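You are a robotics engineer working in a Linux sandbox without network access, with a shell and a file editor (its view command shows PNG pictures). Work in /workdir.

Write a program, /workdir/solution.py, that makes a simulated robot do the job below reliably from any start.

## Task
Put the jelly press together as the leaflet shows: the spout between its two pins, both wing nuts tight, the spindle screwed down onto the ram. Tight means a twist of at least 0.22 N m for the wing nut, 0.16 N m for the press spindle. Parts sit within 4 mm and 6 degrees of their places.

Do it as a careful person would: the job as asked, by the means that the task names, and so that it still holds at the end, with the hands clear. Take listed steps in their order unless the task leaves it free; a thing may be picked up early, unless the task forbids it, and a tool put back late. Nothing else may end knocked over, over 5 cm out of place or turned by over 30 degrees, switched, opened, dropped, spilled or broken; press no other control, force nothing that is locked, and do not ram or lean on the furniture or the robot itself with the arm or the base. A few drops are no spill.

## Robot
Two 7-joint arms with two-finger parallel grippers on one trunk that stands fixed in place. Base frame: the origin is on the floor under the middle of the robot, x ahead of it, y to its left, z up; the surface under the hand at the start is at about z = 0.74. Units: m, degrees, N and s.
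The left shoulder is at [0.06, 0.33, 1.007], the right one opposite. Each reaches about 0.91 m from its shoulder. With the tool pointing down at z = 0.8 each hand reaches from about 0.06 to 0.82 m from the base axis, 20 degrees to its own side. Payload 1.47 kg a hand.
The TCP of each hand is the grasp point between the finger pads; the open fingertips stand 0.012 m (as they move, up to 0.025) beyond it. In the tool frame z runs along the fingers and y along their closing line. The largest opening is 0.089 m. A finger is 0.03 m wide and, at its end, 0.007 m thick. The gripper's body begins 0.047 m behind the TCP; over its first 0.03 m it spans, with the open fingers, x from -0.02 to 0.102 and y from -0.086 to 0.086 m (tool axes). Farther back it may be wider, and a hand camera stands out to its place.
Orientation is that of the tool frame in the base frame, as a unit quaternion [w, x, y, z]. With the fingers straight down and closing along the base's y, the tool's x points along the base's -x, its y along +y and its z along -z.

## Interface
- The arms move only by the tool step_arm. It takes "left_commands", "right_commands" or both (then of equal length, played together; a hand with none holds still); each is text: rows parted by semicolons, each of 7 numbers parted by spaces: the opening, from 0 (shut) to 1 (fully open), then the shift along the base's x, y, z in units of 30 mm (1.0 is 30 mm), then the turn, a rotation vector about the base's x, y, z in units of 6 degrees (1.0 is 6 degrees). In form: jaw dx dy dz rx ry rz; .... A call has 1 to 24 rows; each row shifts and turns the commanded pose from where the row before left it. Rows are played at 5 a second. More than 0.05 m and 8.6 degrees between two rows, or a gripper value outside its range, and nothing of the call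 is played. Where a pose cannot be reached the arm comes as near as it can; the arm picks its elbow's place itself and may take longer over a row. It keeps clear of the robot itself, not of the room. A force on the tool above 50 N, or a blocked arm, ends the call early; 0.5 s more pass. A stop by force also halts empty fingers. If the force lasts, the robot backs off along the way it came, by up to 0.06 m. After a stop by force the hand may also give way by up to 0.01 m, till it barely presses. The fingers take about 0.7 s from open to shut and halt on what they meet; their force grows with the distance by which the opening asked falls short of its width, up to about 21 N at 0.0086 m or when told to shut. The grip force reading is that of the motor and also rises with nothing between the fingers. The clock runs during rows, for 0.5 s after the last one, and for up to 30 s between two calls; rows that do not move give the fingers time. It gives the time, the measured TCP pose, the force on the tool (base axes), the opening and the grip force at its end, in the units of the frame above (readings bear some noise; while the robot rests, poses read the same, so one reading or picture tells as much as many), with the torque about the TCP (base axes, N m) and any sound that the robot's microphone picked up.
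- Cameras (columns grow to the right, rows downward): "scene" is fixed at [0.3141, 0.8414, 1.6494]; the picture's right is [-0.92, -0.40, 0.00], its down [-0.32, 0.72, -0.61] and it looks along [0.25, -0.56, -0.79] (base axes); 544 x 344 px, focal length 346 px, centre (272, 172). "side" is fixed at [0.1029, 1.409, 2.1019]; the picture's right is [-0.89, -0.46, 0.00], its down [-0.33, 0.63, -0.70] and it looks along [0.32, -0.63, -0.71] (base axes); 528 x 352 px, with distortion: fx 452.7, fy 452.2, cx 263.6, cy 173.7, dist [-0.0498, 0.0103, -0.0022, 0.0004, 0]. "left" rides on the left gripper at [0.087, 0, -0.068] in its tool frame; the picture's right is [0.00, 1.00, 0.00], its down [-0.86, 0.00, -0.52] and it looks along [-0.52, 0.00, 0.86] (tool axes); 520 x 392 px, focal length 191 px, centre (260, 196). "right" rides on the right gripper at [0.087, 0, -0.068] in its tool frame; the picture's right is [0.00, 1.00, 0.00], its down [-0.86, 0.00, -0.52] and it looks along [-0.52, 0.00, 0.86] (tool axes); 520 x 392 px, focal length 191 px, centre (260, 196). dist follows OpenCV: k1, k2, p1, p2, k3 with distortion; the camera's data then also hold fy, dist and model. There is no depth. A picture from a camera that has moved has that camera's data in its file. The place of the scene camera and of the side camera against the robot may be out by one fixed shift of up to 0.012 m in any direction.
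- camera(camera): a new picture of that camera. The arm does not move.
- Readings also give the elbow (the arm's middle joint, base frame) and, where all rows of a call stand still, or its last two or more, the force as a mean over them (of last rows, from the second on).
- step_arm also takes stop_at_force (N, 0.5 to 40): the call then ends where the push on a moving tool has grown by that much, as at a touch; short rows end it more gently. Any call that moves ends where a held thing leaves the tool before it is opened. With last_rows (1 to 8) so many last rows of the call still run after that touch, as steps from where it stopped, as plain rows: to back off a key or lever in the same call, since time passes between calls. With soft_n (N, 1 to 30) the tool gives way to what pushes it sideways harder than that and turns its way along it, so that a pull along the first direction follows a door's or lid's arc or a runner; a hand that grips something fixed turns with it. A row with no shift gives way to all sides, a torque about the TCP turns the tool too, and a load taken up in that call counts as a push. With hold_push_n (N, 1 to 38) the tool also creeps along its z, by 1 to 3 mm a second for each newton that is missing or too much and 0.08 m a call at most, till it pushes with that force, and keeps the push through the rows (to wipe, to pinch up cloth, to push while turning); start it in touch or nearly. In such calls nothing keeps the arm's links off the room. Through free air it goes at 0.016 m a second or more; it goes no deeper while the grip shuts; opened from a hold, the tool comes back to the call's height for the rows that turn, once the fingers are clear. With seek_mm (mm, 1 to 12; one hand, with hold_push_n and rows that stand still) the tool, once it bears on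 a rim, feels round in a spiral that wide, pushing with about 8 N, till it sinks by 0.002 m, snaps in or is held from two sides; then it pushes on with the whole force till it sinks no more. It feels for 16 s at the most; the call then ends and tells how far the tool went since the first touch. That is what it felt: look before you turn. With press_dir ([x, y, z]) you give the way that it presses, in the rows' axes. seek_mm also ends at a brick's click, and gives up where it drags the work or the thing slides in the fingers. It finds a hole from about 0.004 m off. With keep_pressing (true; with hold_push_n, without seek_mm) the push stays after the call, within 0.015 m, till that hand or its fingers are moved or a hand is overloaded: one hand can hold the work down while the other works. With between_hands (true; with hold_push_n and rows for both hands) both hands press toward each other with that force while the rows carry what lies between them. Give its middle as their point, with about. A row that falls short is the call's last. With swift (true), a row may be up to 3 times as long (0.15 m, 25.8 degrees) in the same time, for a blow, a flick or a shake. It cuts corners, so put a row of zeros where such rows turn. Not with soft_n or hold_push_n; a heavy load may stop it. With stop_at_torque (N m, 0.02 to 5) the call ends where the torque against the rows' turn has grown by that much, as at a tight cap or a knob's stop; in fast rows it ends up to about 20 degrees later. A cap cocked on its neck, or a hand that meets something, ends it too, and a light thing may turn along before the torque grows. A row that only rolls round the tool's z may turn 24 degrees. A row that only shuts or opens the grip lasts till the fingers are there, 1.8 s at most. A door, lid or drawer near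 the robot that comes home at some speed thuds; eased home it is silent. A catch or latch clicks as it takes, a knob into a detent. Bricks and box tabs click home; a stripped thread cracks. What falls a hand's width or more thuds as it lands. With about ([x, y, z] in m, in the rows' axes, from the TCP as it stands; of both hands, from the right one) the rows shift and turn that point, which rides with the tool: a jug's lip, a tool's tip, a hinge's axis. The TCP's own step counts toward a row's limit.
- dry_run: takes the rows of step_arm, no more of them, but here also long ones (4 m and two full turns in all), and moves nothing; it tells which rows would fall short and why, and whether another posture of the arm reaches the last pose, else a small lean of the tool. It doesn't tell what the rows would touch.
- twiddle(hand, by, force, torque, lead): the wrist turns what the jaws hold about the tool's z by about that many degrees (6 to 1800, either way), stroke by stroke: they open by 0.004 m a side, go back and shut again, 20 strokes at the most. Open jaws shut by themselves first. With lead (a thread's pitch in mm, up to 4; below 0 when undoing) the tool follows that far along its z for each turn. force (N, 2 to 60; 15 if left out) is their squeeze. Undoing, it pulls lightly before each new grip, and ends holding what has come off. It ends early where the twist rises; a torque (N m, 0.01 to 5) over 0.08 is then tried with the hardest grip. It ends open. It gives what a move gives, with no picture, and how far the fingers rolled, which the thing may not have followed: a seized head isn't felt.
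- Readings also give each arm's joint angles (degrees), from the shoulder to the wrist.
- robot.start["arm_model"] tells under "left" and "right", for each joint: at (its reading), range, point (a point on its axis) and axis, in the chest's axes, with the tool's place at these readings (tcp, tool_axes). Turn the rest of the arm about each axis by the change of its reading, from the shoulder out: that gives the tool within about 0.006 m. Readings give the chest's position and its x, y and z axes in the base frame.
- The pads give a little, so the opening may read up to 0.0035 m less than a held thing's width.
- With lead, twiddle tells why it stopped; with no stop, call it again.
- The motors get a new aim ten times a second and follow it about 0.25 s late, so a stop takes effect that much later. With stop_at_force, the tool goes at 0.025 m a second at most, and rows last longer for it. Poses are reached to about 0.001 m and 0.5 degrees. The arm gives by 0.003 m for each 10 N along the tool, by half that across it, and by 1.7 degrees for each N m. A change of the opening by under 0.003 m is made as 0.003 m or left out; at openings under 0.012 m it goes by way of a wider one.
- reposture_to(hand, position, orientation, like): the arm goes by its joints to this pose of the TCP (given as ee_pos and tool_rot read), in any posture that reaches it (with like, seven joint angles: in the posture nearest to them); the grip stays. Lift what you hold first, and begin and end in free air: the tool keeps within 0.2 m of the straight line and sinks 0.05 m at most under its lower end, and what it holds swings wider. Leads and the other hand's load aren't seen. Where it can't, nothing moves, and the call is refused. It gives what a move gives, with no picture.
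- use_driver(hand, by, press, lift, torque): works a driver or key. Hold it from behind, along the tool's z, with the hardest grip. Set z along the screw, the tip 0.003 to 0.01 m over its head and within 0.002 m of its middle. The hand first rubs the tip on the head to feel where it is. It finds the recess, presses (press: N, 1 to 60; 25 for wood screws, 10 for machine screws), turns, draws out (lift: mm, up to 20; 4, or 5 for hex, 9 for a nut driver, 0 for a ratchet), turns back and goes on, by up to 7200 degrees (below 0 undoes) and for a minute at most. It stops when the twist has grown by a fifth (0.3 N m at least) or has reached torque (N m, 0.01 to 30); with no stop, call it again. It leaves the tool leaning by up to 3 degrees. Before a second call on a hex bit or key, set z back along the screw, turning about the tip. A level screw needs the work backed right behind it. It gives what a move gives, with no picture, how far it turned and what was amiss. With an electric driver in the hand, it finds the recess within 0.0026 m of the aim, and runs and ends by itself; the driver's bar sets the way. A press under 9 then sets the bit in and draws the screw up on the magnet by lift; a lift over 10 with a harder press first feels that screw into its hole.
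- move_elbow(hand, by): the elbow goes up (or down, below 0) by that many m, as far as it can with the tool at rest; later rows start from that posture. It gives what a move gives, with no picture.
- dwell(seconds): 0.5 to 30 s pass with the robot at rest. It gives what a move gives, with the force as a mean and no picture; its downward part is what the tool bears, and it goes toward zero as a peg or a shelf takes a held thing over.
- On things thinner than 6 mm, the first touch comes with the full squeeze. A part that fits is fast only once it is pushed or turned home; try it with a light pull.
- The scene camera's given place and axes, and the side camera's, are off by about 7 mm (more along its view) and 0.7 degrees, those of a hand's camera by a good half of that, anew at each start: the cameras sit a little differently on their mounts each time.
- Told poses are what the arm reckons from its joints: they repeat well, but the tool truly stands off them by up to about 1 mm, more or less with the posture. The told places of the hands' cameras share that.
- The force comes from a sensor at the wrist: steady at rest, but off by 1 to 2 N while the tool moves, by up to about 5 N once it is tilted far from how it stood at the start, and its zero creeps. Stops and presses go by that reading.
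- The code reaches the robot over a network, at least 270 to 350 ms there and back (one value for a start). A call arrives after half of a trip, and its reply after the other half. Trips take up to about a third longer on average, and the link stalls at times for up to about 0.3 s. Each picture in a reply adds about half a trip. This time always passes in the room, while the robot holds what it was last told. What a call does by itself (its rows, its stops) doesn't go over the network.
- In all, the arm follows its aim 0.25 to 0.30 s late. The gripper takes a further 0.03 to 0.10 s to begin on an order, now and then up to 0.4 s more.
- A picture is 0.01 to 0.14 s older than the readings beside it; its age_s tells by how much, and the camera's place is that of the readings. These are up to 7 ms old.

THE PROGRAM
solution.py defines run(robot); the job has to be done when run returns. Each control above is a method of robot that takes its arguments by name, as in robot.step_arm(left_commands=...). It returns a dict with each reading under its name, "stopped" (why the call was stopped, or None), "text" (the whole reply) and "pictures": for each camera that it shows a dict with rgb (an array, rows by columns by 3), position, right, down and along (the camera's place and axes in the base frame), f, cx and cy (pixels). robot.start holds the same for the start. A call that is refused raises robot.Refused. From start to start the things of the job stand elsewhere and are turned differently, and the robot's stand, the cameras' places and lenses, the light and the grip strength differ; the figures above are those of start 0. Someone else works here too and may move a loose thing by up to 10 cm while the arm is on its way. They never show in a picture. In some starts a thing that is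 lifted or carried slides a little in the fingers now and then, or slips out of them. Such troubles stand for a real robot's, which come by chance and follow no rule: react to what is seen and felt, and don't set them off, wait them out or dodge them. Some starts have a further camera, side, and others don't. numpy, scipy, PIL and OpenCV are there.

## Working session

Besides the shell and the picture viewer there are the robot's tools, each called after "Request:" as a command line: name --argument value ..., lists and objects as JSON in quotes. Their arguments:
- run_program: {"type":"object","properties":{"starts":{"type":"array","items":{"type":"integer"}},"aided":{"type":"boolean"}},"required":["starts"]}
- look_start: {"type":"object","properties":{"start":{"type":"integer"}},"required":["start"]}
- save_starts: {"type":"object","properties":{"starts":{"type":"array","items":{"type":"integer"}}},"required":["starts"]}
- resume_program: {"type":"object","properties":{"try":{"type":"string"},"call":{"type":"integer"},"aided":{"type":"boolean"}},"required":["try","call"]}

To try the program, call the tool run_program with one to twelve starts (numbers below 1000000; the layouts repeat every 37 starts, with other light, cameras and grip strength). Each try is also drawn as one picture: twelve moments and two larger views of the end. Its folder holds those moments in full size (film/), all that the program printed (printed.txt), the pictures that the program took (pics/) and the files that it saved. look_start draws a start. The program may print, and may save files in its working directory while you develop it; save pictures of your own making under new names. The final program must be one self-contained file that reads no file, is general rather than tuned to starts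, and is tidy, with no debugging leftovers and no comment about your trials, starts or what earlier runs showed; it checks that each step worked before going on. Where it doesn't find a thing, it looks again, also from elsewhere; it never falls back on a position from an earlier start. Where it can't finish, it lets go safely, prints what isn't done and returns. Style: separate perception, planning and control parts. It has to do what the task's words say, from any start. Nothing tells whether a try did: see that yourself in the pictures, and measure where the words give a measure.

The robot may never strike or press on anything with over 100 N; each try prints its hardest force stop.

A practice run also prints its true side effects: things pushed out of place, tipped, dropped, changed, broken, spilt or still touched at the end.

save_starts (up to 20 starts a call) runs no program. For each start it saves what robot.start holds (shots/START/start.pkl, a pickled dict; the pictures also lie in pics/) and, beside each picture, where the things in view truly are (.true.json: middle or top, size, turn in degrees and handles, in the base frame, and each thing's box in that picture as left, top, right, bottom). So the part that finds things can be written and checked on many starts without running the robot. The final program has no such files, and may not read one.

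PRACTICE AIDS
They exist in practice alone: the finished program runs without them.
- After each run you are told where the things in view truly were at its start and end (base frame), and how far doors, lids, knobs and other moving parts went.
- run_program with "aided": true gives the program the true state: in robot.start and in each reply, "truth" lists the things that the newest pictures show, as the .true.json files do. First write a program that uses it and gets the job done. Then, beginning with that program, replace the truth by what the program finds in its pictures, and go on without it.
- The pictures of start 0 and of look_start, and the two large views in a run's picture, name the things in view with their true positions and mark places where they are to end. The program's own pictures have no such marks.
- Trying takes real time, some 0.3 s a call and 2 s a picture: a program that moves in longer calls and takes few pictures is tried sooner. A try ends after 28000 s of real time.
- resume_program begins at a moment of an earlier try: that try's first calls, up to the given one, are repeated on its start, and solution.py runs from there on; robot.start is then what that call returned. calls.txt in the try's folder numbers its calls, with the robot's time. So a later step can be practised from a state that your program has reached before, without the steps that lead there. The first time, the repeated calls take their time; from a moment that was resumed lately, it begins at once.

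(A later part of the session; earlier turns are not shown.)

```bash
cd /workdir; cat src/c_fit.py src/e_world.py
```

```text
# =============================================================================================
# Perception: pictures, and fitting part models to their edges
# =============================================================================================

CAMERA_ON_TOOL = np.array([[0.0, -0.8560, -0.5170, 0.0866],
                           [1.0, 0.0, 0.0, 0.0],
                           [0.0, -0.5170, 0.8560, -0.0674],
                           [0.0, 0.0, 0.0, 1.0]])

# How a pose may be off: each column is one likely shift and turn, in the base's axes.
FLAT = np.diag([0.02, 0.02, 0, 0, 0, 0.3])
ROUND = np.diag([0.02, 0.02, 0, 0, 0, 0])
LOOSE = np.diag([0.02, 0.02, 0.01, 0.2, 0.2, 0.3])
UPWARD = np.diag([0, 0, MM, 0, 0, 0])

# How a camera may be off, in its own axes, once its picture of the fingers is right.
MOUNT_SPREAD = np.diag([0.5 * MM, 0.5 * MM, 1.5 * MM] + [0.4 * DEG] * 3)
MOUNT_SPREAD[:3, 3:] = np.cross(carry(inverse(CAMERA_ON_TOOL), 0.005 * Z), 0.4 * DEG * np.eye(3)).T

# How each paint looks against the table: the mean and spread of its brightness; then for redness
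# and for yellowness the value at the table's brightness, its slope with brightness, its spread.
PALETTE = {
    "table": (0.0, 0.25, 0.0, -0.07, 0.018, -0.01, -0.22, 0.04),
    "green": (-0.55, 0.45, -0.29, 0.35, 0.11, -0.22, -0.29, 0.05),
    "white": (0.33, 0.22, -0.04, -0.07, 0.025, -0.27, -0.19, 0.045),
    "grey": (-0.6, 0.55, -0.09, 0.02, 0.04, -0.375, -0.04, 0.06),
    "black": (-1.8, 0.45, -0.09, 0.0, 0.035, -0.38, 0.0, 0.05),
    "oak": (-0.8, 0.48, 0.12, -0.12, 0.036, -0.025, -0.27, 0.056),
    "walnut": (-0.9, 0.42, 0.17, -0.13, 0.04, -0.2, -0.2, 0.06),
    "red": (-1.2, 0.53, 0.13, -0.515, 0.1, -0.14, -0.18, 0.08),
}


class Thing:
    """A part in the room: its kind, its model and where it is believed to be."""

    def __init__(self, kind, pose, shape=None):
        self.kind, self.pose = kind, pose
        self.shape = shape or SHAPES[kind]
        self.fitted = False

    @property
    def middle(self):
        return carry(self.pose, self.shape.middle)

    @property
    def cloud(self):
        return carry(self.pose, self.shape.cloud)

    def moved(self, pose):
        return Thing(self.kind, pose, self.shape)

    def entry(self, starts, ends, grow=-0.3 * MM):
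        """The share of each way, from start to end, after which it enters the thing; else 1."""
        starts = np.broadcast_to(starts, ends.shape)
        ways, offsets = ends - starts, self.middle - starts
        along = np.clip(np.sum(ways * offsets, 1) / np.sum(ways * ways, 1), 0, 1)
        near = norm(ways * along[:, None] - offsets) < self.shape.radius + abs(grow)
        shares = np.ones(len(ends))
        if near.any():
            back = inverse(self.pose)
            shares[near] = self.shape.entry(carry(back, starts[near]), carry(back, ends[near]), grow)
        return shares


def ground_under(things, points, top=TABLE + 0.06):
    """The height of what lies under each point, from a given height down."""
    ends = points * (1, 1, 0) + TABLE * Z
    shares = [thing.entry(ends + (top - TABLE) * Z, ends, 0) for thing in things]
    return top + (TABLE - top) * np.min([np.ones(len(points))] + shares, 0)


class Lens:
    """How a hand's camera truly sits against its told place."""

    def __init__(self):
        self.error, self.hands = np.eye(4), {}


class View:
    """One picture from a hand's camera."""

    def __init__(self, picture, lens, opening):
        self.rgb = np.asarray(picture["rgb"], np.float32) / 255
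        self.lens, self.opening = lens, opening
        self.focal = picture["f"]
        self.centre = np.array([picture["cx"], picture["cy"]]) - 0.5
        self.told = np.eye(4)
        self.told[:3] = np.array([picture[k] for k in ("right", "down", "along", "position")]).T
        left, _, right = np.linalg.svd(self.told[:3, :3])
        self.told[:3, :3] = left @ right

    @property
    def tool(self):
        return self.told @ inverse(CAMERA_ON_TOOL)

    @property
    def pose(self):
        return self.told @ self.lens.error

    @property
    def eye(self):
        return origin(self.pose)

    def project(self, points):
        """Pixel places and depths of points."""
        local = carry(inverse(self.pose), points)
        depth = np.maximum(local[..., 2], 1e-3)
        return self.centre + self.focal * local[..., :2] / depth[..., None], depth

    def slopes(self, points):
        """How the pixel places of points change as these move: one 2 x 3 matrix for each."""
        pixels, depth = self.project(points)
        axes = self.pose[:3, :3].T
        return ((self.focal * axes[:2] - (pixels - self.centre)[..., None] * axes[2])
                / depth[:, None, None])

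    def at_height(self, pixels, z):
        """Where the rays through pixels meet a level plane."""
        flat = (np.asarray(pixels, float) - self.centre) / self.focal
        rays = np.concatenate([flat, np.ones_like(flat[..., :1])], -1) @ self.pose[:3, :3].T
        return self.eye + rays * ((z - self.eye[2]) / np.minimum(rays[..., 2], -1e-3))[..., None]

    def sample(self, image, pixels, how=cv2.INTER_LINEAR):
        grid = np.asarray(pixels, np.float32)
        flat = grid.reshape(-1, 2)
        padded = np.zeros((-(-len(flat) // 512) * 512 + 512, 2), np.float32)
        padded[:len(flat)] = flat
        values = cv2.remap(image, padded.reshape(-1, 512, 2), None, how,
                           borderMode=cv2.BORDER_REPLICATE)
        return values.reshape(-1, *image.shape[2:])[:len(flat)].reshape(
            grid.shape[:-1] + image.shape[2:])

    def silhouette(self, solids, pose):
        mask = np.zeros(self.rgb.shape[:2], np.uint8)
        pixels, depth = self.project(carry(pose, np.vstack(solids)))
        pixels = np.c_[(pixels * 8).round(), depth > 0.01].astype(np.int32)
        for corners in np.split(pixels, np.cumsum([len(s) for s in solids[:-1]])):
            corners = corners[corners[:, 2] > 0, :2]
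            if len(corners) > 2:
                cv2.fillConvexPoly(mask, cv2.convexHull(corners), 1, shift=3)
        return mask

    def covered(self, things, margin=1):
        """The pixels that things cover, with a margin in pixels."""
        mask = np.zeros(self.rgb.shape[:2], np.uint8)
        for thing in things:
            mask |= self.silhouette(thing.shape.solids, thing.pose)
        return cv2.dilate(mask, np.ones((2 * margin + 1,) * 2, np.uint8))

    @property
    def hand(self):
        """The pixels that the camera's own gripper covers."""
        shape = gripper(self.opening)
        if shape not in self.lens.hands:
            mask = self.silhouette(shape.solids[:9], self.tool)
            self.lens.hands[shape] = cv2.dilate(mask, np.ones((9, 9), np.uint8))
        return self.lens.hands[shape]

    def tones(self):
        """Each pixel's brightness, redness and yellowness, as logarithms, against the table's."""
        red, green, blue = np.log(cv2.GaussianBlur(self.rgb, (3, 3), 0.6) + 0.03).transpose(2, 0, 1)
        tones = np.dstack([(red + green + blue) / 3, red - green, green - blue])
        some = tones[::3, ::3][self.hand[::3, ::3] == 0]
        table = np.array([-0.5, 0.09, 0.41])
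        for spread in ((0.6, 0.13, 0.17), (0.5, 0.07, 0.1), (0.5, 0.05, 0.08)):
            alike = some[norm((some - table) / spread) < 1]
            if len(alike) > 100:
                table = np.median(alike, 0)
        return (tones - table).astype(np.float32)

    @cached_property
    def paints(self):
        """For each paint, how likely each pixel is to show it; a speck is unlike its surround."""
        light, red, yellow = self.tones().transpose(2, 0, 1)
        noise = 1 + 0.5 * np.minimum(light, 0) ** 2
        odds = {}
        for name, (mean, spread, *lines) in PALETTE.items():
            square = ((light - mean) / spread) ** 2
            for tone, (at, slope, width) in zip((red, yellow), (lines[:3], lines[3:])):
                square += ((tone - at - slope * light) / (width * noise)) ** 2
            odds[name] = (1 + square / 8) ** -5.5 / (spread * lines[2] * lines[5] * noise ** 2)
        total = sum(odds.values()) + 2
        paints = {name: value / total for name, value in odds.items()}
        surround = cv2.medianBlur((self.rgb * 255).astype(np.uint8), 41) / np.float32(255)
        contrast = np.log((cv2.GaussianBlur(self.rgb, (3, 3), 0.6) + 0.1) / (surround + 0.1))
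        paints["speck"] = 1 - np.exp(-np.sum(contrast ** 2, -1) / np.float32(0.12))
        return {name: (255 * share).astype(np.uint8) for name, share in paints.items()}

    def paint(self, names, pixels=None):
        """How likely some pixels, or all, are to show any of the named paints."""
        return sum(self.paints[name] if pixels is None else self.sample(self.paints[name], pixels)
                   for name in names) / np.float32(255)

    def imagined(self, tool):
        """The same camera at another pose of the tool, to tell what it would show."""
        other = copy.copy(self)
        other.told = tool @ CAMERA_ON_TOOL
        return other

    def shows(self, points, others=()):
        """Which points lie in the picture, clear of the gripper and of other things."""
        pixels, depth = self.project(points)
        limit = np.array(self.rgb.shape[1::-1]) - 5
        seen = (depth > 0.03) & np.all((pixels > 4) & (pixels < limit), -1)
        seen &= self.sample(self.hand, pixels, cv2.INTER_NEAREST) == 0
        for other in others:
            seen[seen] = other.entry(self.eye, points[seen]) == 1
        return seen


def visible_edges(view, thing, others):
    """Indices of the thing's edge points that should show in the view."""
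    index = thing.shape.outline(carry(inverse(thing.pose), view.eye))
    points = carry(thing.pose, thing.shape.edges.points[index])
    return index[view.shows(points, [o for o in others if o is not thing])]


def edge_normals(view, thing, index):
    """Edge points in the room, their pixel places, picture normals and the normals' slopes."""
    points = carry(thing.pose, thing.shape.edges.points[index])
    slopes = view.slopes(points)
    tangent = np.einsum("nij,nj->ni", slopes, thing.shape.edges.along[index] @ thing.pose[:3, :3].T)
    normal = unit(tangent[:, ::-1] * (1, -1))
    return points, view.project(points)[0], normal, np.einsum("ni,nij->nj", normal, slopes)


def find_edges(view, pixels, normal, reach):
    """Offset and contrast of the likeliest picture edge across each expected one."""
    steps = np.arange(-np.ceil(2 * reach) - 2, np.ceil(2 * reach) + 2.1, 0.5)
    line = pixels[:, None] + steps[:, None] * normal[:, None]
    side = (normal[:, ::-1] * (1, -1))[:, None]
    colours = sum(view.sample(view.rgb, line + k * side, cv2.INTER_CUBIC) for k in (-1, 0, 1)) / 3
    light = 0.15 + (colours[:, 3:] + colours[:, :-3]).mean(-1) / 2
    contrast = norm(colours[:, 3:] - colours[:, :-3])
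    steps = steps[:-3] + 0.75
    before, here, after = contrast[:, :-2], contrast[:, 1:-1], contrast[:, 2:]
    relative = here / light[:, 1:-1]
    merit = np.where((here >= before) & (here > after),
                     relative / (relative + 0.4) * np.exp(-0.5 * (steps[1:-1] / reach) ** 2), 0)
    best = np.arange(len(pixels)), merit.argmax(1)
    bend = np.minimum((before - 2 * here + after)[best], -1e-6)
    offset = steps[1:-1][best[1]] + np.clip(0.25 * (before - after)[best] / bend, -0.25, 0.25)
    return offset, np.where(merit[best] > 0, relative[best], 0)


def aim_lens(views):
    """Shift the lens of some pictures with open jaws till the fingers show where they are."""
    view, fingers = views[0], Thing("fingers", views[0].tool, open_fingertips())
    light = np.percentile([each.rgb.mean(-1) for each in views], 75, 0)
    light = np.clip(3 * light / np.median(light) - 1, 0, 1).astype(np.float32)
    edges = fingers.shape.edges
    first, second = (np.sum(normals * (origin(CAMERA_ON_TOOL) - edges.points), 1) > 0
                     for normals in (edges.first, edges.second))
    rim = np.flatnonzero((first != second) & (edges.points[:, 2] > -0.02))
    for step, count, blur in ((3, 6, 4), (1, 3, 1.5), (0.3, 3, 1), (0.1, 3, 1)):
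        shifts = box(*[step * np.arange(-count, count + 1)] * 3)
        points, _, normal, _ = edge_normals(view, fingers, rim)
        pixels = view.project(points - shifts[:, None] @ view.pose[:3, :3].T)[0]
        outer, inner = (view.sample(cv2.GaussianBlur(light, (0, 0), blur), pixels + side * normal)
                        for side in (blur, -blur))
        view.lens.error = view.lens.error @ shift(*shifts[np.abs(outer - inner).sum(1).argmax()])
    view.lens.hands.clear()


def twist_rows(slopes, points, centre):
    return np.hstack([slopes, np.cross(points - centre, slopes)])


def twisted(pose, step, centre):
    return shift(*step[:3]) @ turned_about(centre, step[3:]) @ pose


def fit(things, spreads, views, others=(), reaches=(4, 2.8, 2, 1.4, 1, 1), lenses=(), focus=None):
    """Move things, and any given lenses, until their edges lie on those in the pictures.

    Each round looks for edges within one of the reaches, in pixels. Edges near a given focus
    count most.
    """
    spread = block_diag(*spreads, *[MOUNT_SPREAD] * len(lenses))
    total, shown = np.zeros(len(spread)), {}
    for count, reach in enumerate(reaches):
        matrix, vector = np.zeros((len(spread),) * 2), np.zeros(len(spread))
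        for (i, thing), view in itertools.product(enumerate(things), views):
            if count % 3 == 0:
                shown[i, view] = visible_edges(view, thing, {*things, *others})
            if len(shown[i, view]) < 4:
                continue
            points, pixels, normal, slopes = edge_normals(view, thing, shown[i, view])
            offset, contrast = find_edges(view, pixels, normal, reach)
            weight = (contrast ** 2 / (contrast ** 2 + 0.05)
                      / (1 + (offset / (0.6 * reach)) ** 2) ** 2 / reach ** 2)
            if focus is not None:
                weight *= 0.05 + np.exp(-(norm(points - focus) / 0.04) ** 2)
            rows = np.zeros((len(points), len(spread)))
            rows[:, 6 * i:6 * i + 6] = twist_rows(slopes, points, thing.middle)
            if view.lens in lenses:
                k = 6 * (len(things) + lenses.index(view.lens))
                rows[:, k:k + 6] = -twist_rows(slopes @ view.pose[:3, :3],
                                               carry(inverse(view.pose), points), 0)
            matrix += rows.T @ (rows * weight[:, None])
            vector += rows.T @ (offset * weight)
        step = np.linalg.solve(spread.T @ matrix @ spread + np.eye(len(spread)),
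                               spread.T @ vector - total)
        total += step
        moves = (spread @ step).reshape(-1, 6)
        for thing, move in zip(things, moves):
            thing.pose = twisted(thing.pose, move, thing.middle)
        for lens, move in zip(lenses, moves[len(things):]):
            lens.error = lens.error @ twisted(np.eye(4), move, np.zeros(3))


def hinge(thing, point, vector):
    """The shift and turn of a thing's middle as it turns a little about a point."""
    return np.r_[np.cross(vector, thing.middle - point), vector]


def play_in_hand(thing, tool):
    """How a held thing may be off: it slides down; a wide one also sags and skews on the pads."""
    pads, axes = carry(tool, 0.018 * Z), tool[:3, :3].T
    sag = np.cross(thing.middle - pads, -Z) * 1.5 * DEG / 0.06
    skew = DEG * (1.0 if thing.shape.radius > 0.06 else 0.05)
    return np.array([np.r_[Z * MM, 0, 0, 0], hinge(thing, pads, sag),
                     np.r_[axes[0] * (0.1 * MM + 0.05 * skew), 0, 0, 0],
                     np.r_[axes[1] * (0.05 * MM + 0.02 * skew), 0, 0, 0],
                     hinge(thing, pads, axes[1] * skew), hinge(thing, pads, axes[2] * skew)]).T


def edge_support(thing, views, others=()):
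    """The share of the thing's expected edges that the pictures confirm, and their number."""
    marks = [np.zeros(0)]
    for view in views:
        index = visible_edges(view, thing, others)
        if len(index):
            _, pixels, normal, _ = edge_normals(view, thing, index)
            offset, contrast = find_edges(view, pixels, normal, 1.0)
            marks.append(contrast ** 2 / (contrast ** 2 + 0.03) * np.exp(-(offset / 1.0) ** 2))
    marks = np.concatenate(marks)
    return marks.sum() / (len(marks) + 5), len(marks)


# =============================================================================================
# Perception: what is believed about the room
# =============================================================================================

LARGE = ("stand", "yoke", "ring", "rack", "board", "hoop", "pan")
SMALL = ("washer", "nut")
HOMES = {"washer": (0.026, 0, 0.016), "nut": (-0.09, 0, 0.01)}      # in the frame of the board


class World:
    """The table and the things on it."""

    def __init__(self):
        self.things, self.outline = [], None

    def every(self, kind):
        return [thing for thing in self.things if thing.kind == kind]

    def loose(self, kind):
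        return [thing for thing in self.every(kind) if not thing.fitted]

    def fitted(self, kind):
        return [thing for thing in self.every(kind) if thing.fitted]

    def besides(self, *things):
        return [thing for thing in self.things if thing not in things]

    def missing(self, kind):
        return KINDS[kind].count - len(self.every(kind))

    def known(self, kind):
        """The things that are surely no part of a kind."""
        return [thing for thing in self.things if thing.kind != "clutter"
                or (kind in SMALL and thing.shape.high[2] > TABLE + 0.05)]

    def homes(self, kind):
        """Where the board keeps the parts of a kind."""
        return [carry(board.pose, HOMES[kind]) for board in self.every("board") if kind in HOMES]

    def chart(self, views, lenses):
        """Find the table and the things in a first survey, and calibrate the lenses on them."""
        region = grown(self.outline, 0.02)
        for lens in lenses:
            aim_lens([view for view in views if view.lens is lens])
        self.find(LARGE, views, region, leniency=0.7)
        fit(self.things, [FLAT] * len(self.things), views, (), (4, 3, 3, 2, 2, 1.4), lenses)
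        self.things = [thing for thing in self.things
                       if polish(thing, views, self.things) > KINDS[thing.kind].least]
        for kinds in (LARGE, ("stave", "ram", "spindle")):
            self.find(kinds, views, region)
            fit(self.things, [freedom(thing) for thing in self.things], views, (),
                (2, 2, 1.4, 1.4, 1, 1), lenses)
        self.things += find_clutter(views, self.things, self.outline)
        for board in self.every("board"):
            self.find(("washer",), views, grown(board.cloud[:, :2], 0.01))

    def find(self, kinds, views, region, hints=(), leniency=1.0):
        """Search a region for the missing things of some kinds, for as long as more are found."""
        for kind in kinds:
            while self.missing(kind):
                poses = [hint.pose for hint in hints if hint.kind == kind]
                found = search(kind, views, self.known(kind), region, self.missing(kind), poses,
                               kind not in LARGE or bool(poses))
                note("found", kind, [(round(v, 2), t.middle.round(3), round(tilt_of(t.pose) / DEG)) for t, v in found[:self.missing(kind) + 1]])
                found = [thing for thing, value in found if value > leniency * KINDS[kind].least]
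                if not found:
                    break
                self.things += found[:self.missing(kind)]

    def take_stock(self, views, region, kinds, doubted=()):
        """From new pictures, forget what has left a region and look there for what is missing."""
        kinds = [kind for kind in KINDS if kind in kinds or kind not in SMALL]
        gone = [thing for thing in doubted if not thing.fitted]
        self.things = self.besides(*gone)
        for thing in list(self.things):
            if depth_inside(region, thing.middle) > 0 and (
                    thing.shape.radius < 0.1 if thing.kind == "clutter"
                    else thing.kind in kinds and not self.still_there(thing, views)):
                note("gone", thing.kind, thing.middle)
                self.things.remove(thing)
                gone.append(thing)
        self.find(kinds, views, region, gone)
        self.things += find_clutter(views, self.things, self.outline, region)

    def still_there(self, thing, views):
        """Refit a thing to new pictures; deny it only if they show its place without it."""
        views, others = best_views(views, thing.middle, 6), self.besides(thing)
        trial = thing.moved(thing.pose)
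        value = polish(trial, views, others)
        note("   recheck", thing.kind, round(merit(thing, views, others), 2), round(value, 2), (trial.middle - thing.middle) / MM)
        if value < (0.6 if thing.fitted else 0.8) * KINDS[thing.kind].least:
            return not self.in_sight(thing, views)
        if value > merit(thing, views, others) + 0.03:
            thing.fitted &= bool(apart(trial.pose, thing.pose)[0] < 3 * MM)
            thing.pose = trial.pose
        return True

    def in_sight(self, thing, views):
        """Whether the pictures would show enough of a thing to tell that it is there."""
        return exposure(thing, views, self.things) > 0.55

    def refit(self, thing, view, spread, starts, focus=None):
        """The best fit to one picture that is found from some poses, and its merit."""
        others, fits = self.besides(thing), []
        widest = np.clip(3 * MM * view.focal / norm(view.eye - thing.middle), 2.5, 6)
        for start in starts:
            trial, value = thing.moved(start), -1
            for _ in range(4):
                rival = trial.moved(trial.pose)
                fit([rival], [spread], [view], others, [*np.geomspace(widest, 1, 6), 1], focus=focus)
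                gain = merit(rival, [view], others) - value
                if gain < 0.02:
                    break
                trial, value = rival, value + gain
            fits.append((trial.pose, value))
        return max(fits, key=lambda pair: pair[1])

    def confirm(self, thing, view, spread=FLAT + UPWARD, focus=None):
        """Refit a thing to a new picture, if that bears it out; far only on clear evidence."""
        others = self.besides(thing)
        steady = thing.moved(thing.pose)
        fit([steady], [spread * 0.025], [view], others, (1.4, 1.4, 1, 1), focus=focus)
        pose, value = steady.pose, merit(steady, [view], others)
        far, more = self.refit(thing, view, spread, [thing.pose], focus)
        note("confirm", thing.kind, round(value, 2), (steady.middle - thing.middle) / MM, round(more, 2), (thing.moved(far).middle - thing.middle) / MM, turn_vector(far @ inverse(thing.pose)) / DEG)
        if more > value + 0.04:
            pose, value = far, more
        if value < 0.6 * KINDS[thing.kind].least:
            return not self.in_sight(thing, [view])
        thing.pose = pose
        return True

    def check_in_hand(self, thing, view):
        """Refit a held thing; far only if the picture clearly shows that it has slid."""
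        others, play = self.besides(thing), play_in_hand(thing, view.tool)

        def support(trial):
            return edge_support(trial, [view], others)[0]

        sags = np.arange(-1, 3.1, 0.5) if norm(play[3:, 1]) > 0.5 * DEG else [0]
        trials = [thing.moved(raised(twisted(thing.pose, sag * play[:, 1], thing.middle), -drop))
                  for drop in np.arange(-2, 15, 1.5) * MM for sag in sags]
        steady, trials = thing.moved(thing.pose), sorted(trials, key=support)[-3:]
        fit([steady], [play * 0.3], [view], others, (2, 1.4, 1, 1))
        for trial in trials:
            fit([trial], [play], [view], others, (4, 2.8, 2, 1.4, 1, 1))
        slid = max(trials, key=support)
        best = slid if support(slid) > support(steady) + 0.04 else steady
        note("inhand", thing.kind, round(support(steady), 2), round(support(slid), 2), ((best.middle - thing.middle) @ view.tool[:3, :3] / MM).round(1), (turn_vector(best.pose @ inverse(thing.pose)) @ view.tool[:3, :3] / DEG).round(1), "MOVED" * int(apart(best.pose, thing.pose)[0] > 1.5 * MM))
        thing.pose = best.pose
```

```bash
cd /workdir; cat src/g_grips.py src/g_views.py
```

```text
# =============================================================================================
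# Planning: grips, seats and transfers
# =============================================================================================

# Where a part can be pinched: a point between the pads, the closing line, the part's width there,
# how far below the point the fingers reach, and whether the pads meet only a small spot.
Pinch = namedtuple("Pinch", "point axis width depth price spot")
# The tool's pose in the part's frame once it holds it, and as the fingers begin to close.
Grip = namedtuple("Grip", "pose closing width price")
Take = namedtuple("Take", "hand thing grip opening")


def pinches(point, axis, width, depths, price=0.0, degrees=(0,), spot=False):
    """Pinches in some turns about the part's z, each dearer the less deep the fingers reach."""
    return [Pinch(carry(turn(Z * angle * DEG), MM * np.array(point)),
                  carry(turn(Z * angle * DEG), axis), width * MM, depth * MM, price + 0.2 * k, spot)
            for angle in degrees for k, depth in enumerate(depths)]


LEANS = np.radians([0, 10, -10, 20, -20, 35, -35, 45, -45, 55, -55])
SIDES, ROUND_ABOUT = range(0, 360, 40), range(0, 180, 15)
PINCHES = {
    "pan": pinches((89.4, 0, 13), X, 6, [8.8], 0, range(40, 321, 20)),
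    "ring": pinches((56, 0, 13), X, 24, [11, 3.5], 0, SIDES),
    "stave": [pinch for height, price in ((66, 0), (48, 0.1), (30, 0.4), (14, 0.5))
              for pinch in pinches((0, 0, height), Y, 11.8, [11, -3], price)
              + pinches((0, 0, height), X, 30.6, [5, 1, -2.7], price + 0.05)]
    + pinches((0, 0, 87), Y, 6, [8], 0.2) + pinches((0, 0, 87), X, 27, [8, 3], 0.2),
    "hoop": pinches((62.2, 0, 12), X, 4.4, [10, 3.5], 0, SIDES),
    "ram": pinches((0, 0, 80), X, 31.2, [14, 6], 0, ROUND_ABOUT),
    "yoke": pinches((0, 0, 8), Y, 34.8, [7]),
    "washer": pinches((0, 0, 2), X, 21.8, [4, 1.3], 0, ROUND_ABOUT, spot=True),
    "nut": (pinches((0, 0, 17), Y, 3.4, [4])
            + pinches((0, 0, 18.5), X, 44.6, [5.3, 3.8], 0.3, spot=True)
            + pinches((0, 0, 11), Z, 22.2, [5, 2], 0.2) + pinches((0, 0, 6), Z, 12.2, [-2.5], 0.6)
            + pinches((0, 0, 9), X, 43, [2], 0.8)),
    "spindle": (pinches((0, 0, 67.3), Y, 48, [8], 0, (0, 60, 120))
                + pinches((0, 0, 67.3), X, 51.8, [12], 0.2, (0, 60, 120))
                + pinches((0, 0, 67.3), Z, 14.6, [-8], 0.2)),
}


def grips(kind, pose):
    """The grips on a part in a pose, from above or leaning about the closing line.

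    Where that line slopes, the tool either slopes with it or stays level and lets the pads turn
    the part into line.
    """
    found, back = [], inverse(pose)
    for pinch in PINCHES[kind]:
        point, axis = carry(pose, pinch.point), pose[:3, :3] @ pinch.axis
        slope = np.arcsin(np.clip(axis[2], -1, 1))
        if abs(slope) > 55 * DEG:
            continue
        down = unit(axis[2] * axis - Z)
        aside = np.cross(axis, down)
        for lean, flip in itertools.product(LEANS, (1, -1)):
            along, rise = np.cos(lean) * down + np.sin(lean) * aside, 0.015 * abs(np.sin(lean))
            offset = rise
            if pinch.spot:
                offset = 0.015 * np.cos(lean) - 1.2 * pinch.depth * np.tan(45 * DEG - abs(lean))
            tip = point + (pinch.depth - rise) * down + np.sign(lean) * offset * aside
            tool = shift(*tip - finger_length(pinch.width) * along)
            tool[:3, :3] = np.c_[np.cross(flip * axis, along), flip * axis, along]
            if abs(slope) < 27 * DEG:
                found.append(Grip(back @ tool, back @ tool, pinch.width, pinch.price))
            if abs(slope) > 4 * DEG:
                level = turned_about(point, aside * slope) @ tool
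                found.append(Grip(back @ tool, back @ level, pinch.width, pinch.price + abs(slope)))
    return found


# How a part goes in: on what it sits, and where; its height over its seat when it may first
# touch, and when it is let go; how far it is turned so that its thread takes.
Fitting = namedtuple("Fitting", "base spots entry release twist", defaults=(0, 0))
FITTINGS = {
    "stand": Fitting("stand", [np.eye(4)], 0),
    "pan": Fitting("stand", [place(0, 0, PLATE, -90 * DEG)], 11 * MM),
    "ring": Fitting("pan", [shift(z=4 * MM)], 8 * MM),
    "stave": Fitting("ring", [turn(Z * NINTH * k) @ place(SOCKET, 0, 4 * MM, 90 * DEG)
                              for k in range(9)], 14 * MM),
    "hoop": Fitting("ring", [shift(z=81.5 * MM)], 18 * MM, 10.5 * MM),
    "ram": Fitting("ring", [shift(z=18 * MM)], 81.3 * MM),
    "yoke": Fitting("stand", [shift(z=POST_TOP)], 30 * MM),
    "washer": Fitting("stand", [shift(x, 0, POST_TOP + 16 * MM) for x in (POST, -POST)],
                      14 * MM, 3 * MM),
    "nut": Fitting("washer", [shift(z=11 * MM)], 3 * MM, twist=45 * DEG),
    "spindle": Fitting("yoke", [shift(z=19 * MM)], 3 * MM, twist=45 * DEG),
}

# How a threaded part is driven home: its pitch and its travel; the height on it at which the
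# fingertips work and their opening as they drive and as they go back; the angle of a stroke, and
# how much of it is play; the twist, in N m, that it is given.
Thread = namedtuple("Thread", "pitch travel height drive back stroke play twist")
THREADS = {
    "nut": Thread(1.25 * MM, 7.4 * MM, 8 * MM, 23 * MM, 55 * MM, 190 * DEG, 10 * DEG, 0.38),
    "spindle": Thread(5 * MM, 24.5 * MM, 58 * MM, 0, 60 * MM, 240 * DEG, 0, 0.3),
}


class Seat(namedtuple("Seat", "base local entry release twist", defaults=(0, 0, 0))):
    """A place for a part, in the frame of the thing that takes it, or on the table."""

    @property
    def pose(self):
        return self.base.pose @ self.local if self.base else self.local


def seats_for(world, kind):
    """All places for the parts of a kind."""
    base, spots, *fitting = FITTINGS[kind]
    return [Seat(thing, spot, *fitting) for thing in world.every(base) for spot in spots]


def seat_under(world, thing):
    """The seat in which a part sits, or on whose thread it runs; or None."""
    symmetry = KINDS[thing.kind].symmetry
    for seat in seats_for(world, thing.kind):
        off = inverse(seat.pose) @ thing.pose
        if seat.twist:
            off[2, 3] -= np.clip(off[2, 3], -THREADS[thing.kind].travel - 2 * MM, 0)
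        turned = 0 if seat.twist or not symmetry else wrap(yaw_of(off), 2 * np.pi / symmetry)
        if norm(origin(off)) < 3.5 * MM and max(tilt_of(off), abs(turned)) < 5.5 * DEG:
            return seat
    return None


def driving_pose(chain, point, yaw):
    """The tool's pose with its fingertips round a point, leaning no more than the reach asks."""
    outward = np.cross(-Z, unit((point - chain.shoulder) * (1, 1, 0)))
    for lean in np.arange(0, 25) * DEG:
        tool = tool_pose(point + 0.008 * Z, yaw, outward * lean) @ shift(z=-0.017)
        if chain.stretch(tool) < LONGEST_ARM - 2 * MM:
            return tool
    return None


def cheapest(options, extra):
    """Go through (least cost, option) pairs by their full cost, finding extra costs as needed."""
    waiting = []
    for count, (least, option) in enumerate(sorted(options, key=lambda pair: pair[0])):
        while waiting and waiting[0][0] <= least:
            yield heapq.heappop(waiting)[2]
        cost = least + extra(*option)
        if cost < np.inf:
            heapq.heappush(waiting, (cost, count, option))
    yield from (option for *_, option in sorted(waiting))


def crowding(gap):
    return np.inf if gap < 0.6 * MM else max(0.0, 1 - gap / (6 * MM)) ** 2


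def column_gap(room, tool, opening, height=0.06):
    """The clearance of a hand that comes straight down to a pose."""
    gap = lowest(tool, opening) - TABLE + 5.3 * MM
    if gap < 5.3 * MM:
        return 0
    for lift in np.arange(0, height + MM, 0.015):
        gap = min(gap, room.gap(gripper(opening), raised(tool, lift), 6 * MM))
        if gap < 0:
            break
    return gap


def approach(room, thing, grip):
    """The opening with which to come down on a thing, and the cost of how close that is."""
    tool, options = thing.pose @ grip.closing, []
    if gripper(grip.width + 3 * MM).gap(carry(inverse(grip.pose), thing.shape.cloud), MM) < 0:
        return 0, np.inf
    for margin in (11 * MM, 7 * MM, 4 * MM, 2.5 * MM):
        opening = max(grip.width + 2 * margin, 0.013)
        cost = crowding(column_gap(room, tool, opening)) + 2 * crowding(margin - MM)
        cost += 9 * (column_gap(Room(thing.cloud), raised(tool, MM), opening, 0.02) < 0.6 * MM)
        options.append((cost, -opening))
        if cost == 0:
            break
    cost, opening = min(options)
    sight = np.linspace(origin(raised(tool, 0.03) @ CAMERA_ON_TOOL), thing.middle, 30)[:-4]
    hidden = room.tree.query(sight, distance_upper_bound=6 * MM)[0].min() < np.inf
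    return -opening, cost + 0.3 * hidden if cost < 9 else np.inf


def parting(width):
    """The opening with which a part is let go."""
    return max(width + 7 * MM, 0.013)


def put_efforts(chain, grip, goals, seat, most_lean):
    """How awkward it is to bring a gripped part to each of some poses, fitted like a seat."""
    efforts = chain.effort(shift(z=seat.entry + 5 * MM) @ goals @ grip.pose)
    if seat.twist:
        efforts = np.maximum(efforts, chain.effort(goals @ turn(-Z * seat.twist) @ grip.pose))
    return np.where(lean_of(goals @ grip.pose) < most_lean, efforts, np.inf)


def put_crowding(room, grip, seat):
    tool = raised(seat.pose, seat.release) @ grip.pose
    return crowding(column_gap(room, tool, parting(grip.width)))


class Planner:
    """Chooses the hand, the grip and the place for each move of a part."""

    def __init__(self, world, chains):
        self.world, self.chains = world, chains

    def room(self, *without, balls=()):
        clouds = [thing.cloud for thing in self.world.besides(*without)]
        return Room(np.vstack([np.zeros((0, 3))] + clouds), balls)

    def next_seat(self, kind):
        """The next place for a part of a kind, in each of the turns that it may have there.

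        Places at the end of the arms' reach come first, then those that are close to a post.
        """
        def urgency(seat):
            tool = tool_pose(origin(seat.pose) + 0.1 * Z, 0)
            stretch = min(chain.stretch(tool) for chain in self.chains.values())
            return max(stretch, LONGEST_ARM), abs(carry(inverse(stand.pose), origin(seat.pose))[0])

        (stand,), taken = self.world.every("stand"), self.world.fitted(kind)
        seat = max((seat for seat in seats_for(self.world, kind) if all(
            norm((origin(seat.pose) - origin(other.pose))[:2]) > 0.015 for other in taken)),
            key=urgency)
        turns = 24 if seat.twist else KINDS[kind].symmetry or 12
        return [seat._replace(local=seat.local @ turn(Z * 2 * np.pi * k / turns))
                for k in range(turns)]

    def transfers(self, things, seats, most_lean, prices=0):
        """Takes, each with a seat, by which a thing gets to one of the seats; the best first."""
        if not seats:
            return
        rooms = {thing: self.room(thing) for thing in things}
        goals, options = np.array([seat.pose for seat in seats]), []
        for thing in things:
            ways = prices + 0.3 * norm(goals[:, :3, 3] - origin(thing.pose))
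            for grip, (hand, chain) in itertools.product(grips(thing.kind, thing.pose),
                                                         self.chains.items()):
                pick = chain.effort(thing.pose @ grip.closing) + grip.price
                if pick < np.inf:
                    costs = pick + ways + put_efforts(chain, grip, goals, seats[0], most_lean)
                    options += [(costs[i], (hand, thing, grip, seats[i]))
                                for i in np.argsort(costs)[:6] if costs[i] < np.inf]
        approaches = {}

        def extra(hand, thing, grip, seat):
            if id(grip) not in approaches:
                approaches[id(grip)] = approach(rooms[thing], thing, grip)
            cost = approaches[id(grip)][1]
            return cost + put_crowding(rooms[thing], grip, seat) if cost < np.inf else cost

        for hand, thing, grip, seat in cheapest(options, extra):
            yield Take(hand, thing, grip, approaches[id(grip)][0]), seat

    def direct(self, things, most_lean):
        """Transfers of one of some parts straight to its seat."""
        kind = things[0].kind
        things = [thing for thing in things if kind == "spindle" or tilt_of(thing.pose) < 30 * DEG]
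        return self.transfers(things, self.next_seat(kind), most_lean)

    def relays(self, thing, most_lean, chain, shunned):
        """Transfers of a part to a place on the table from which an arm can take it to its seat."""
        room, rest, finals = self.room(thing), rests_of(thing)[0], self.next_seat(thing.kind)
        goals, onward = np.array([seat.pose for seat in finals]), []
        for grip in grips(thing.kind, rest):
            efforts = put_efforts(chain, grip, goals, finals[0], most_lean)
            costs = (efforts[i] + put_crowding(room, grip, finals[i])
                     for i in np.argsort(efforts)[:6] if efforts[i] < np.inf)
            onward.append((grip, chain, next((cost for cost in costs if cost < np.inf), np.inf)))
        places, prices = self.waiting_places(thing, rest, onward, shunned)
        rights_itself = thing.kind in ("nut", "ram") and lying(thing)
        tilts = np.radians((0, 12, -12, 24, -24) if rights_itself else (0,))
        rests = [resting(thing.shape, X * tilt) @ rest for tilt in tilts]
        seats = [Seat(None, pose @ rest) for pose in places for rest in rests]
        return self.transfers([thing], seats, np.pi, (prices[:, None] + abs(tilts)).ravel())

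    def detours(self, thing):
        """Transfers of a lying part to a place where it lies free and can be stood up."""
        seats, prices = [], []
        for rest in rests_of(thing)[1:]:
            onward = [(grip, chain, lean_of(grip.pose)) for grip in grips(thing.kind, rest)
                      if lean_of(grip.pose) < 70 * DEG for chain in self.chains.values()]
            places, more = self.waiting_places(thing, rest, onward)
            seats += [Seat(None, pose @ rest, 8 * MM, 8 * MM) for pose in places]
            prices += list(more)
        return self.transfers([thing], seats, np.pi, np.array(prices))

    def waiting_places(self, thing, rest, onward, shunned=()):
        """Free places at which a part at rest can be taken by a grip that goes on, with costs."""
        places, prices = self.free_places(thing, rest)
        best, alone = np.full(len(places), np.inf), Thing(thing.kind, raised(rest, TABLE))
        for grip, chain, cost in onward:
            if cost < np.inf and approach(Room([]), alone, grip)[1] < np.inf:
                best = np.minimum(best, chain.effort(places @ rest @ grip.pose) + grip.price + cost)
        for pose in shunned:
            best[norm(places[:, :2, 3] - origin(pose)[:2]) < 0.1] = np.inf
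        return places[best < np.inf], (prices + best)[best < np.inf]

    def free_places(self, thing, rest):
        """Poses on the table with room for a part, and the cost of how crowded each is."""
        outline = self.world.outline
        cells = grid(outline.min(0), outline.max(0), 0.025).reshape(-1, 3)
        extent = norm(carry(rest, thing.shape.corners)[:, :2]).max()
        points = np.vstack([other.cloud for other in self.world.besides(thing)])
        gaps = cKDTree(points[:, :2]).query(cells[:, :2])[0] - extent
        edge = depth_inside(outline, cells) - extent
        reach = np.max([norm(cells - chain.shoulder) for chain in self.chains.values()], 0)
        prices = 8 * np.maximum(0.07 - gaps, 0) + 8 * np.maximum(0.07 - edge, 0)
        usable = np.flatnonzero((gaps > 0.015) & (edge > 0.02) & (reach < 1.15))
        angles = np.arange(0, 360, 20) * DEG
        places = [place(*cells[i], angle) for i in usable for angle in angles]
        return np.reshape(places, (-1, 4, 4)), np.repeat(prices[usable], len(angles))


# =============================================================================================
# Planning: where to look from
# =============================================================================================

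SURVEY_HEIGHT = TABLE + 0.32


def parking(chain):
    """Where a hand waits, out of the other's way and clear of the work."""
    side = np.sign(chain.shoulder[1])
    return tool_pose((0.3, side * 0.55, SURVEY_HEIGHT + 0.02), side * 130 * DEG)


def coverage(view, cells):
    """How well a view shows each cell from each of four sides."""
    sight = view.eye - cells
    sides = np.array([X, Y, -X, -Y])
    facing = np.maximum(unit(sight * (1, 1, 0)) @ sides.T, 0) ** 2
    sharpness = np.minimum(0.42 / norm(sight), 1.1) ** 3
    return facing * (sharpness * view.shows(cells))[:, None]


def next_views(chains, views, cells, outline, count, least_gain):
    """The hands and tool poses whose pictures would add the most to what is seen of the cells."""
    options = []
    for hand, chain in chains.items():
        for radius, bearing, facing in itertools.product(
                (0.32, 0.42, 0.52, 0.62), np.arange(-120, 121, 15) * DEG,
                np.arange(45, 316, 45) * DEG):
            point = chain.shoulder * (1, 1, 0) + radius * heading(bearing) + SURVEY_HEIGHT * Z
            own_side = point[1] * np.sign(chain.shoulder[1]) > -0.1
            if own_side and -0.06 < depth_inside(outline, point):
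                tool = tool_pose(point, bearing + facing)
                options.append((hand, tool, coverage(views[0].imagined(tool), cells)))
    covered, chosen = sum(coverage(view, cells) for view in views), []
    while options and len(chosen) < count:
        gains = [np.mean(np.exp(-2 * covered) * (1 - np.exp(-2 * more))) for *_, more in options]
        if max(gains) < least_gain:
            break
        hand, tool, more = options.pop(int(np.argmax(gains)))
        covered = covered + more
        chosen.append((hand, tool))
    return chosen


def views_round(chains, room, point, height, count):
    """Hands and tool poses that show a point from several sides, with the camera over it."""
    def clear(chain, tool):
        while room.hand_gap(chain.pulled_in(tool), WIDEST, enough=0.03) < 0.025:
            tool = raised(tool, 0.015)
        return chain.pulled_in(tool)

    chosen = []
    for yaw in np.arange(count) * 2 * np.pi / count:
        options = []
        for (hand, chain), turned in itertools.product(chains.items(), np.radians([0, 25, -25])):
            aim = point + height * Z - 0.02 * heading(yaw + turned)
            tool = clear(chain, tool_pose(aim, yaw + turned))
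            if abs(chain.wrist_angle(tool)) < 150 * DEG:
                cost = norm(origin(tool) - aim) + 0.05 * abs(turned) + 0.1 * chain.stretch(tool)
                options.append((cost, hand, tool))
        chosen += [option[1:] for option in sorted(options, key=lambda option: option[0])[:1]]
    return chosen
```

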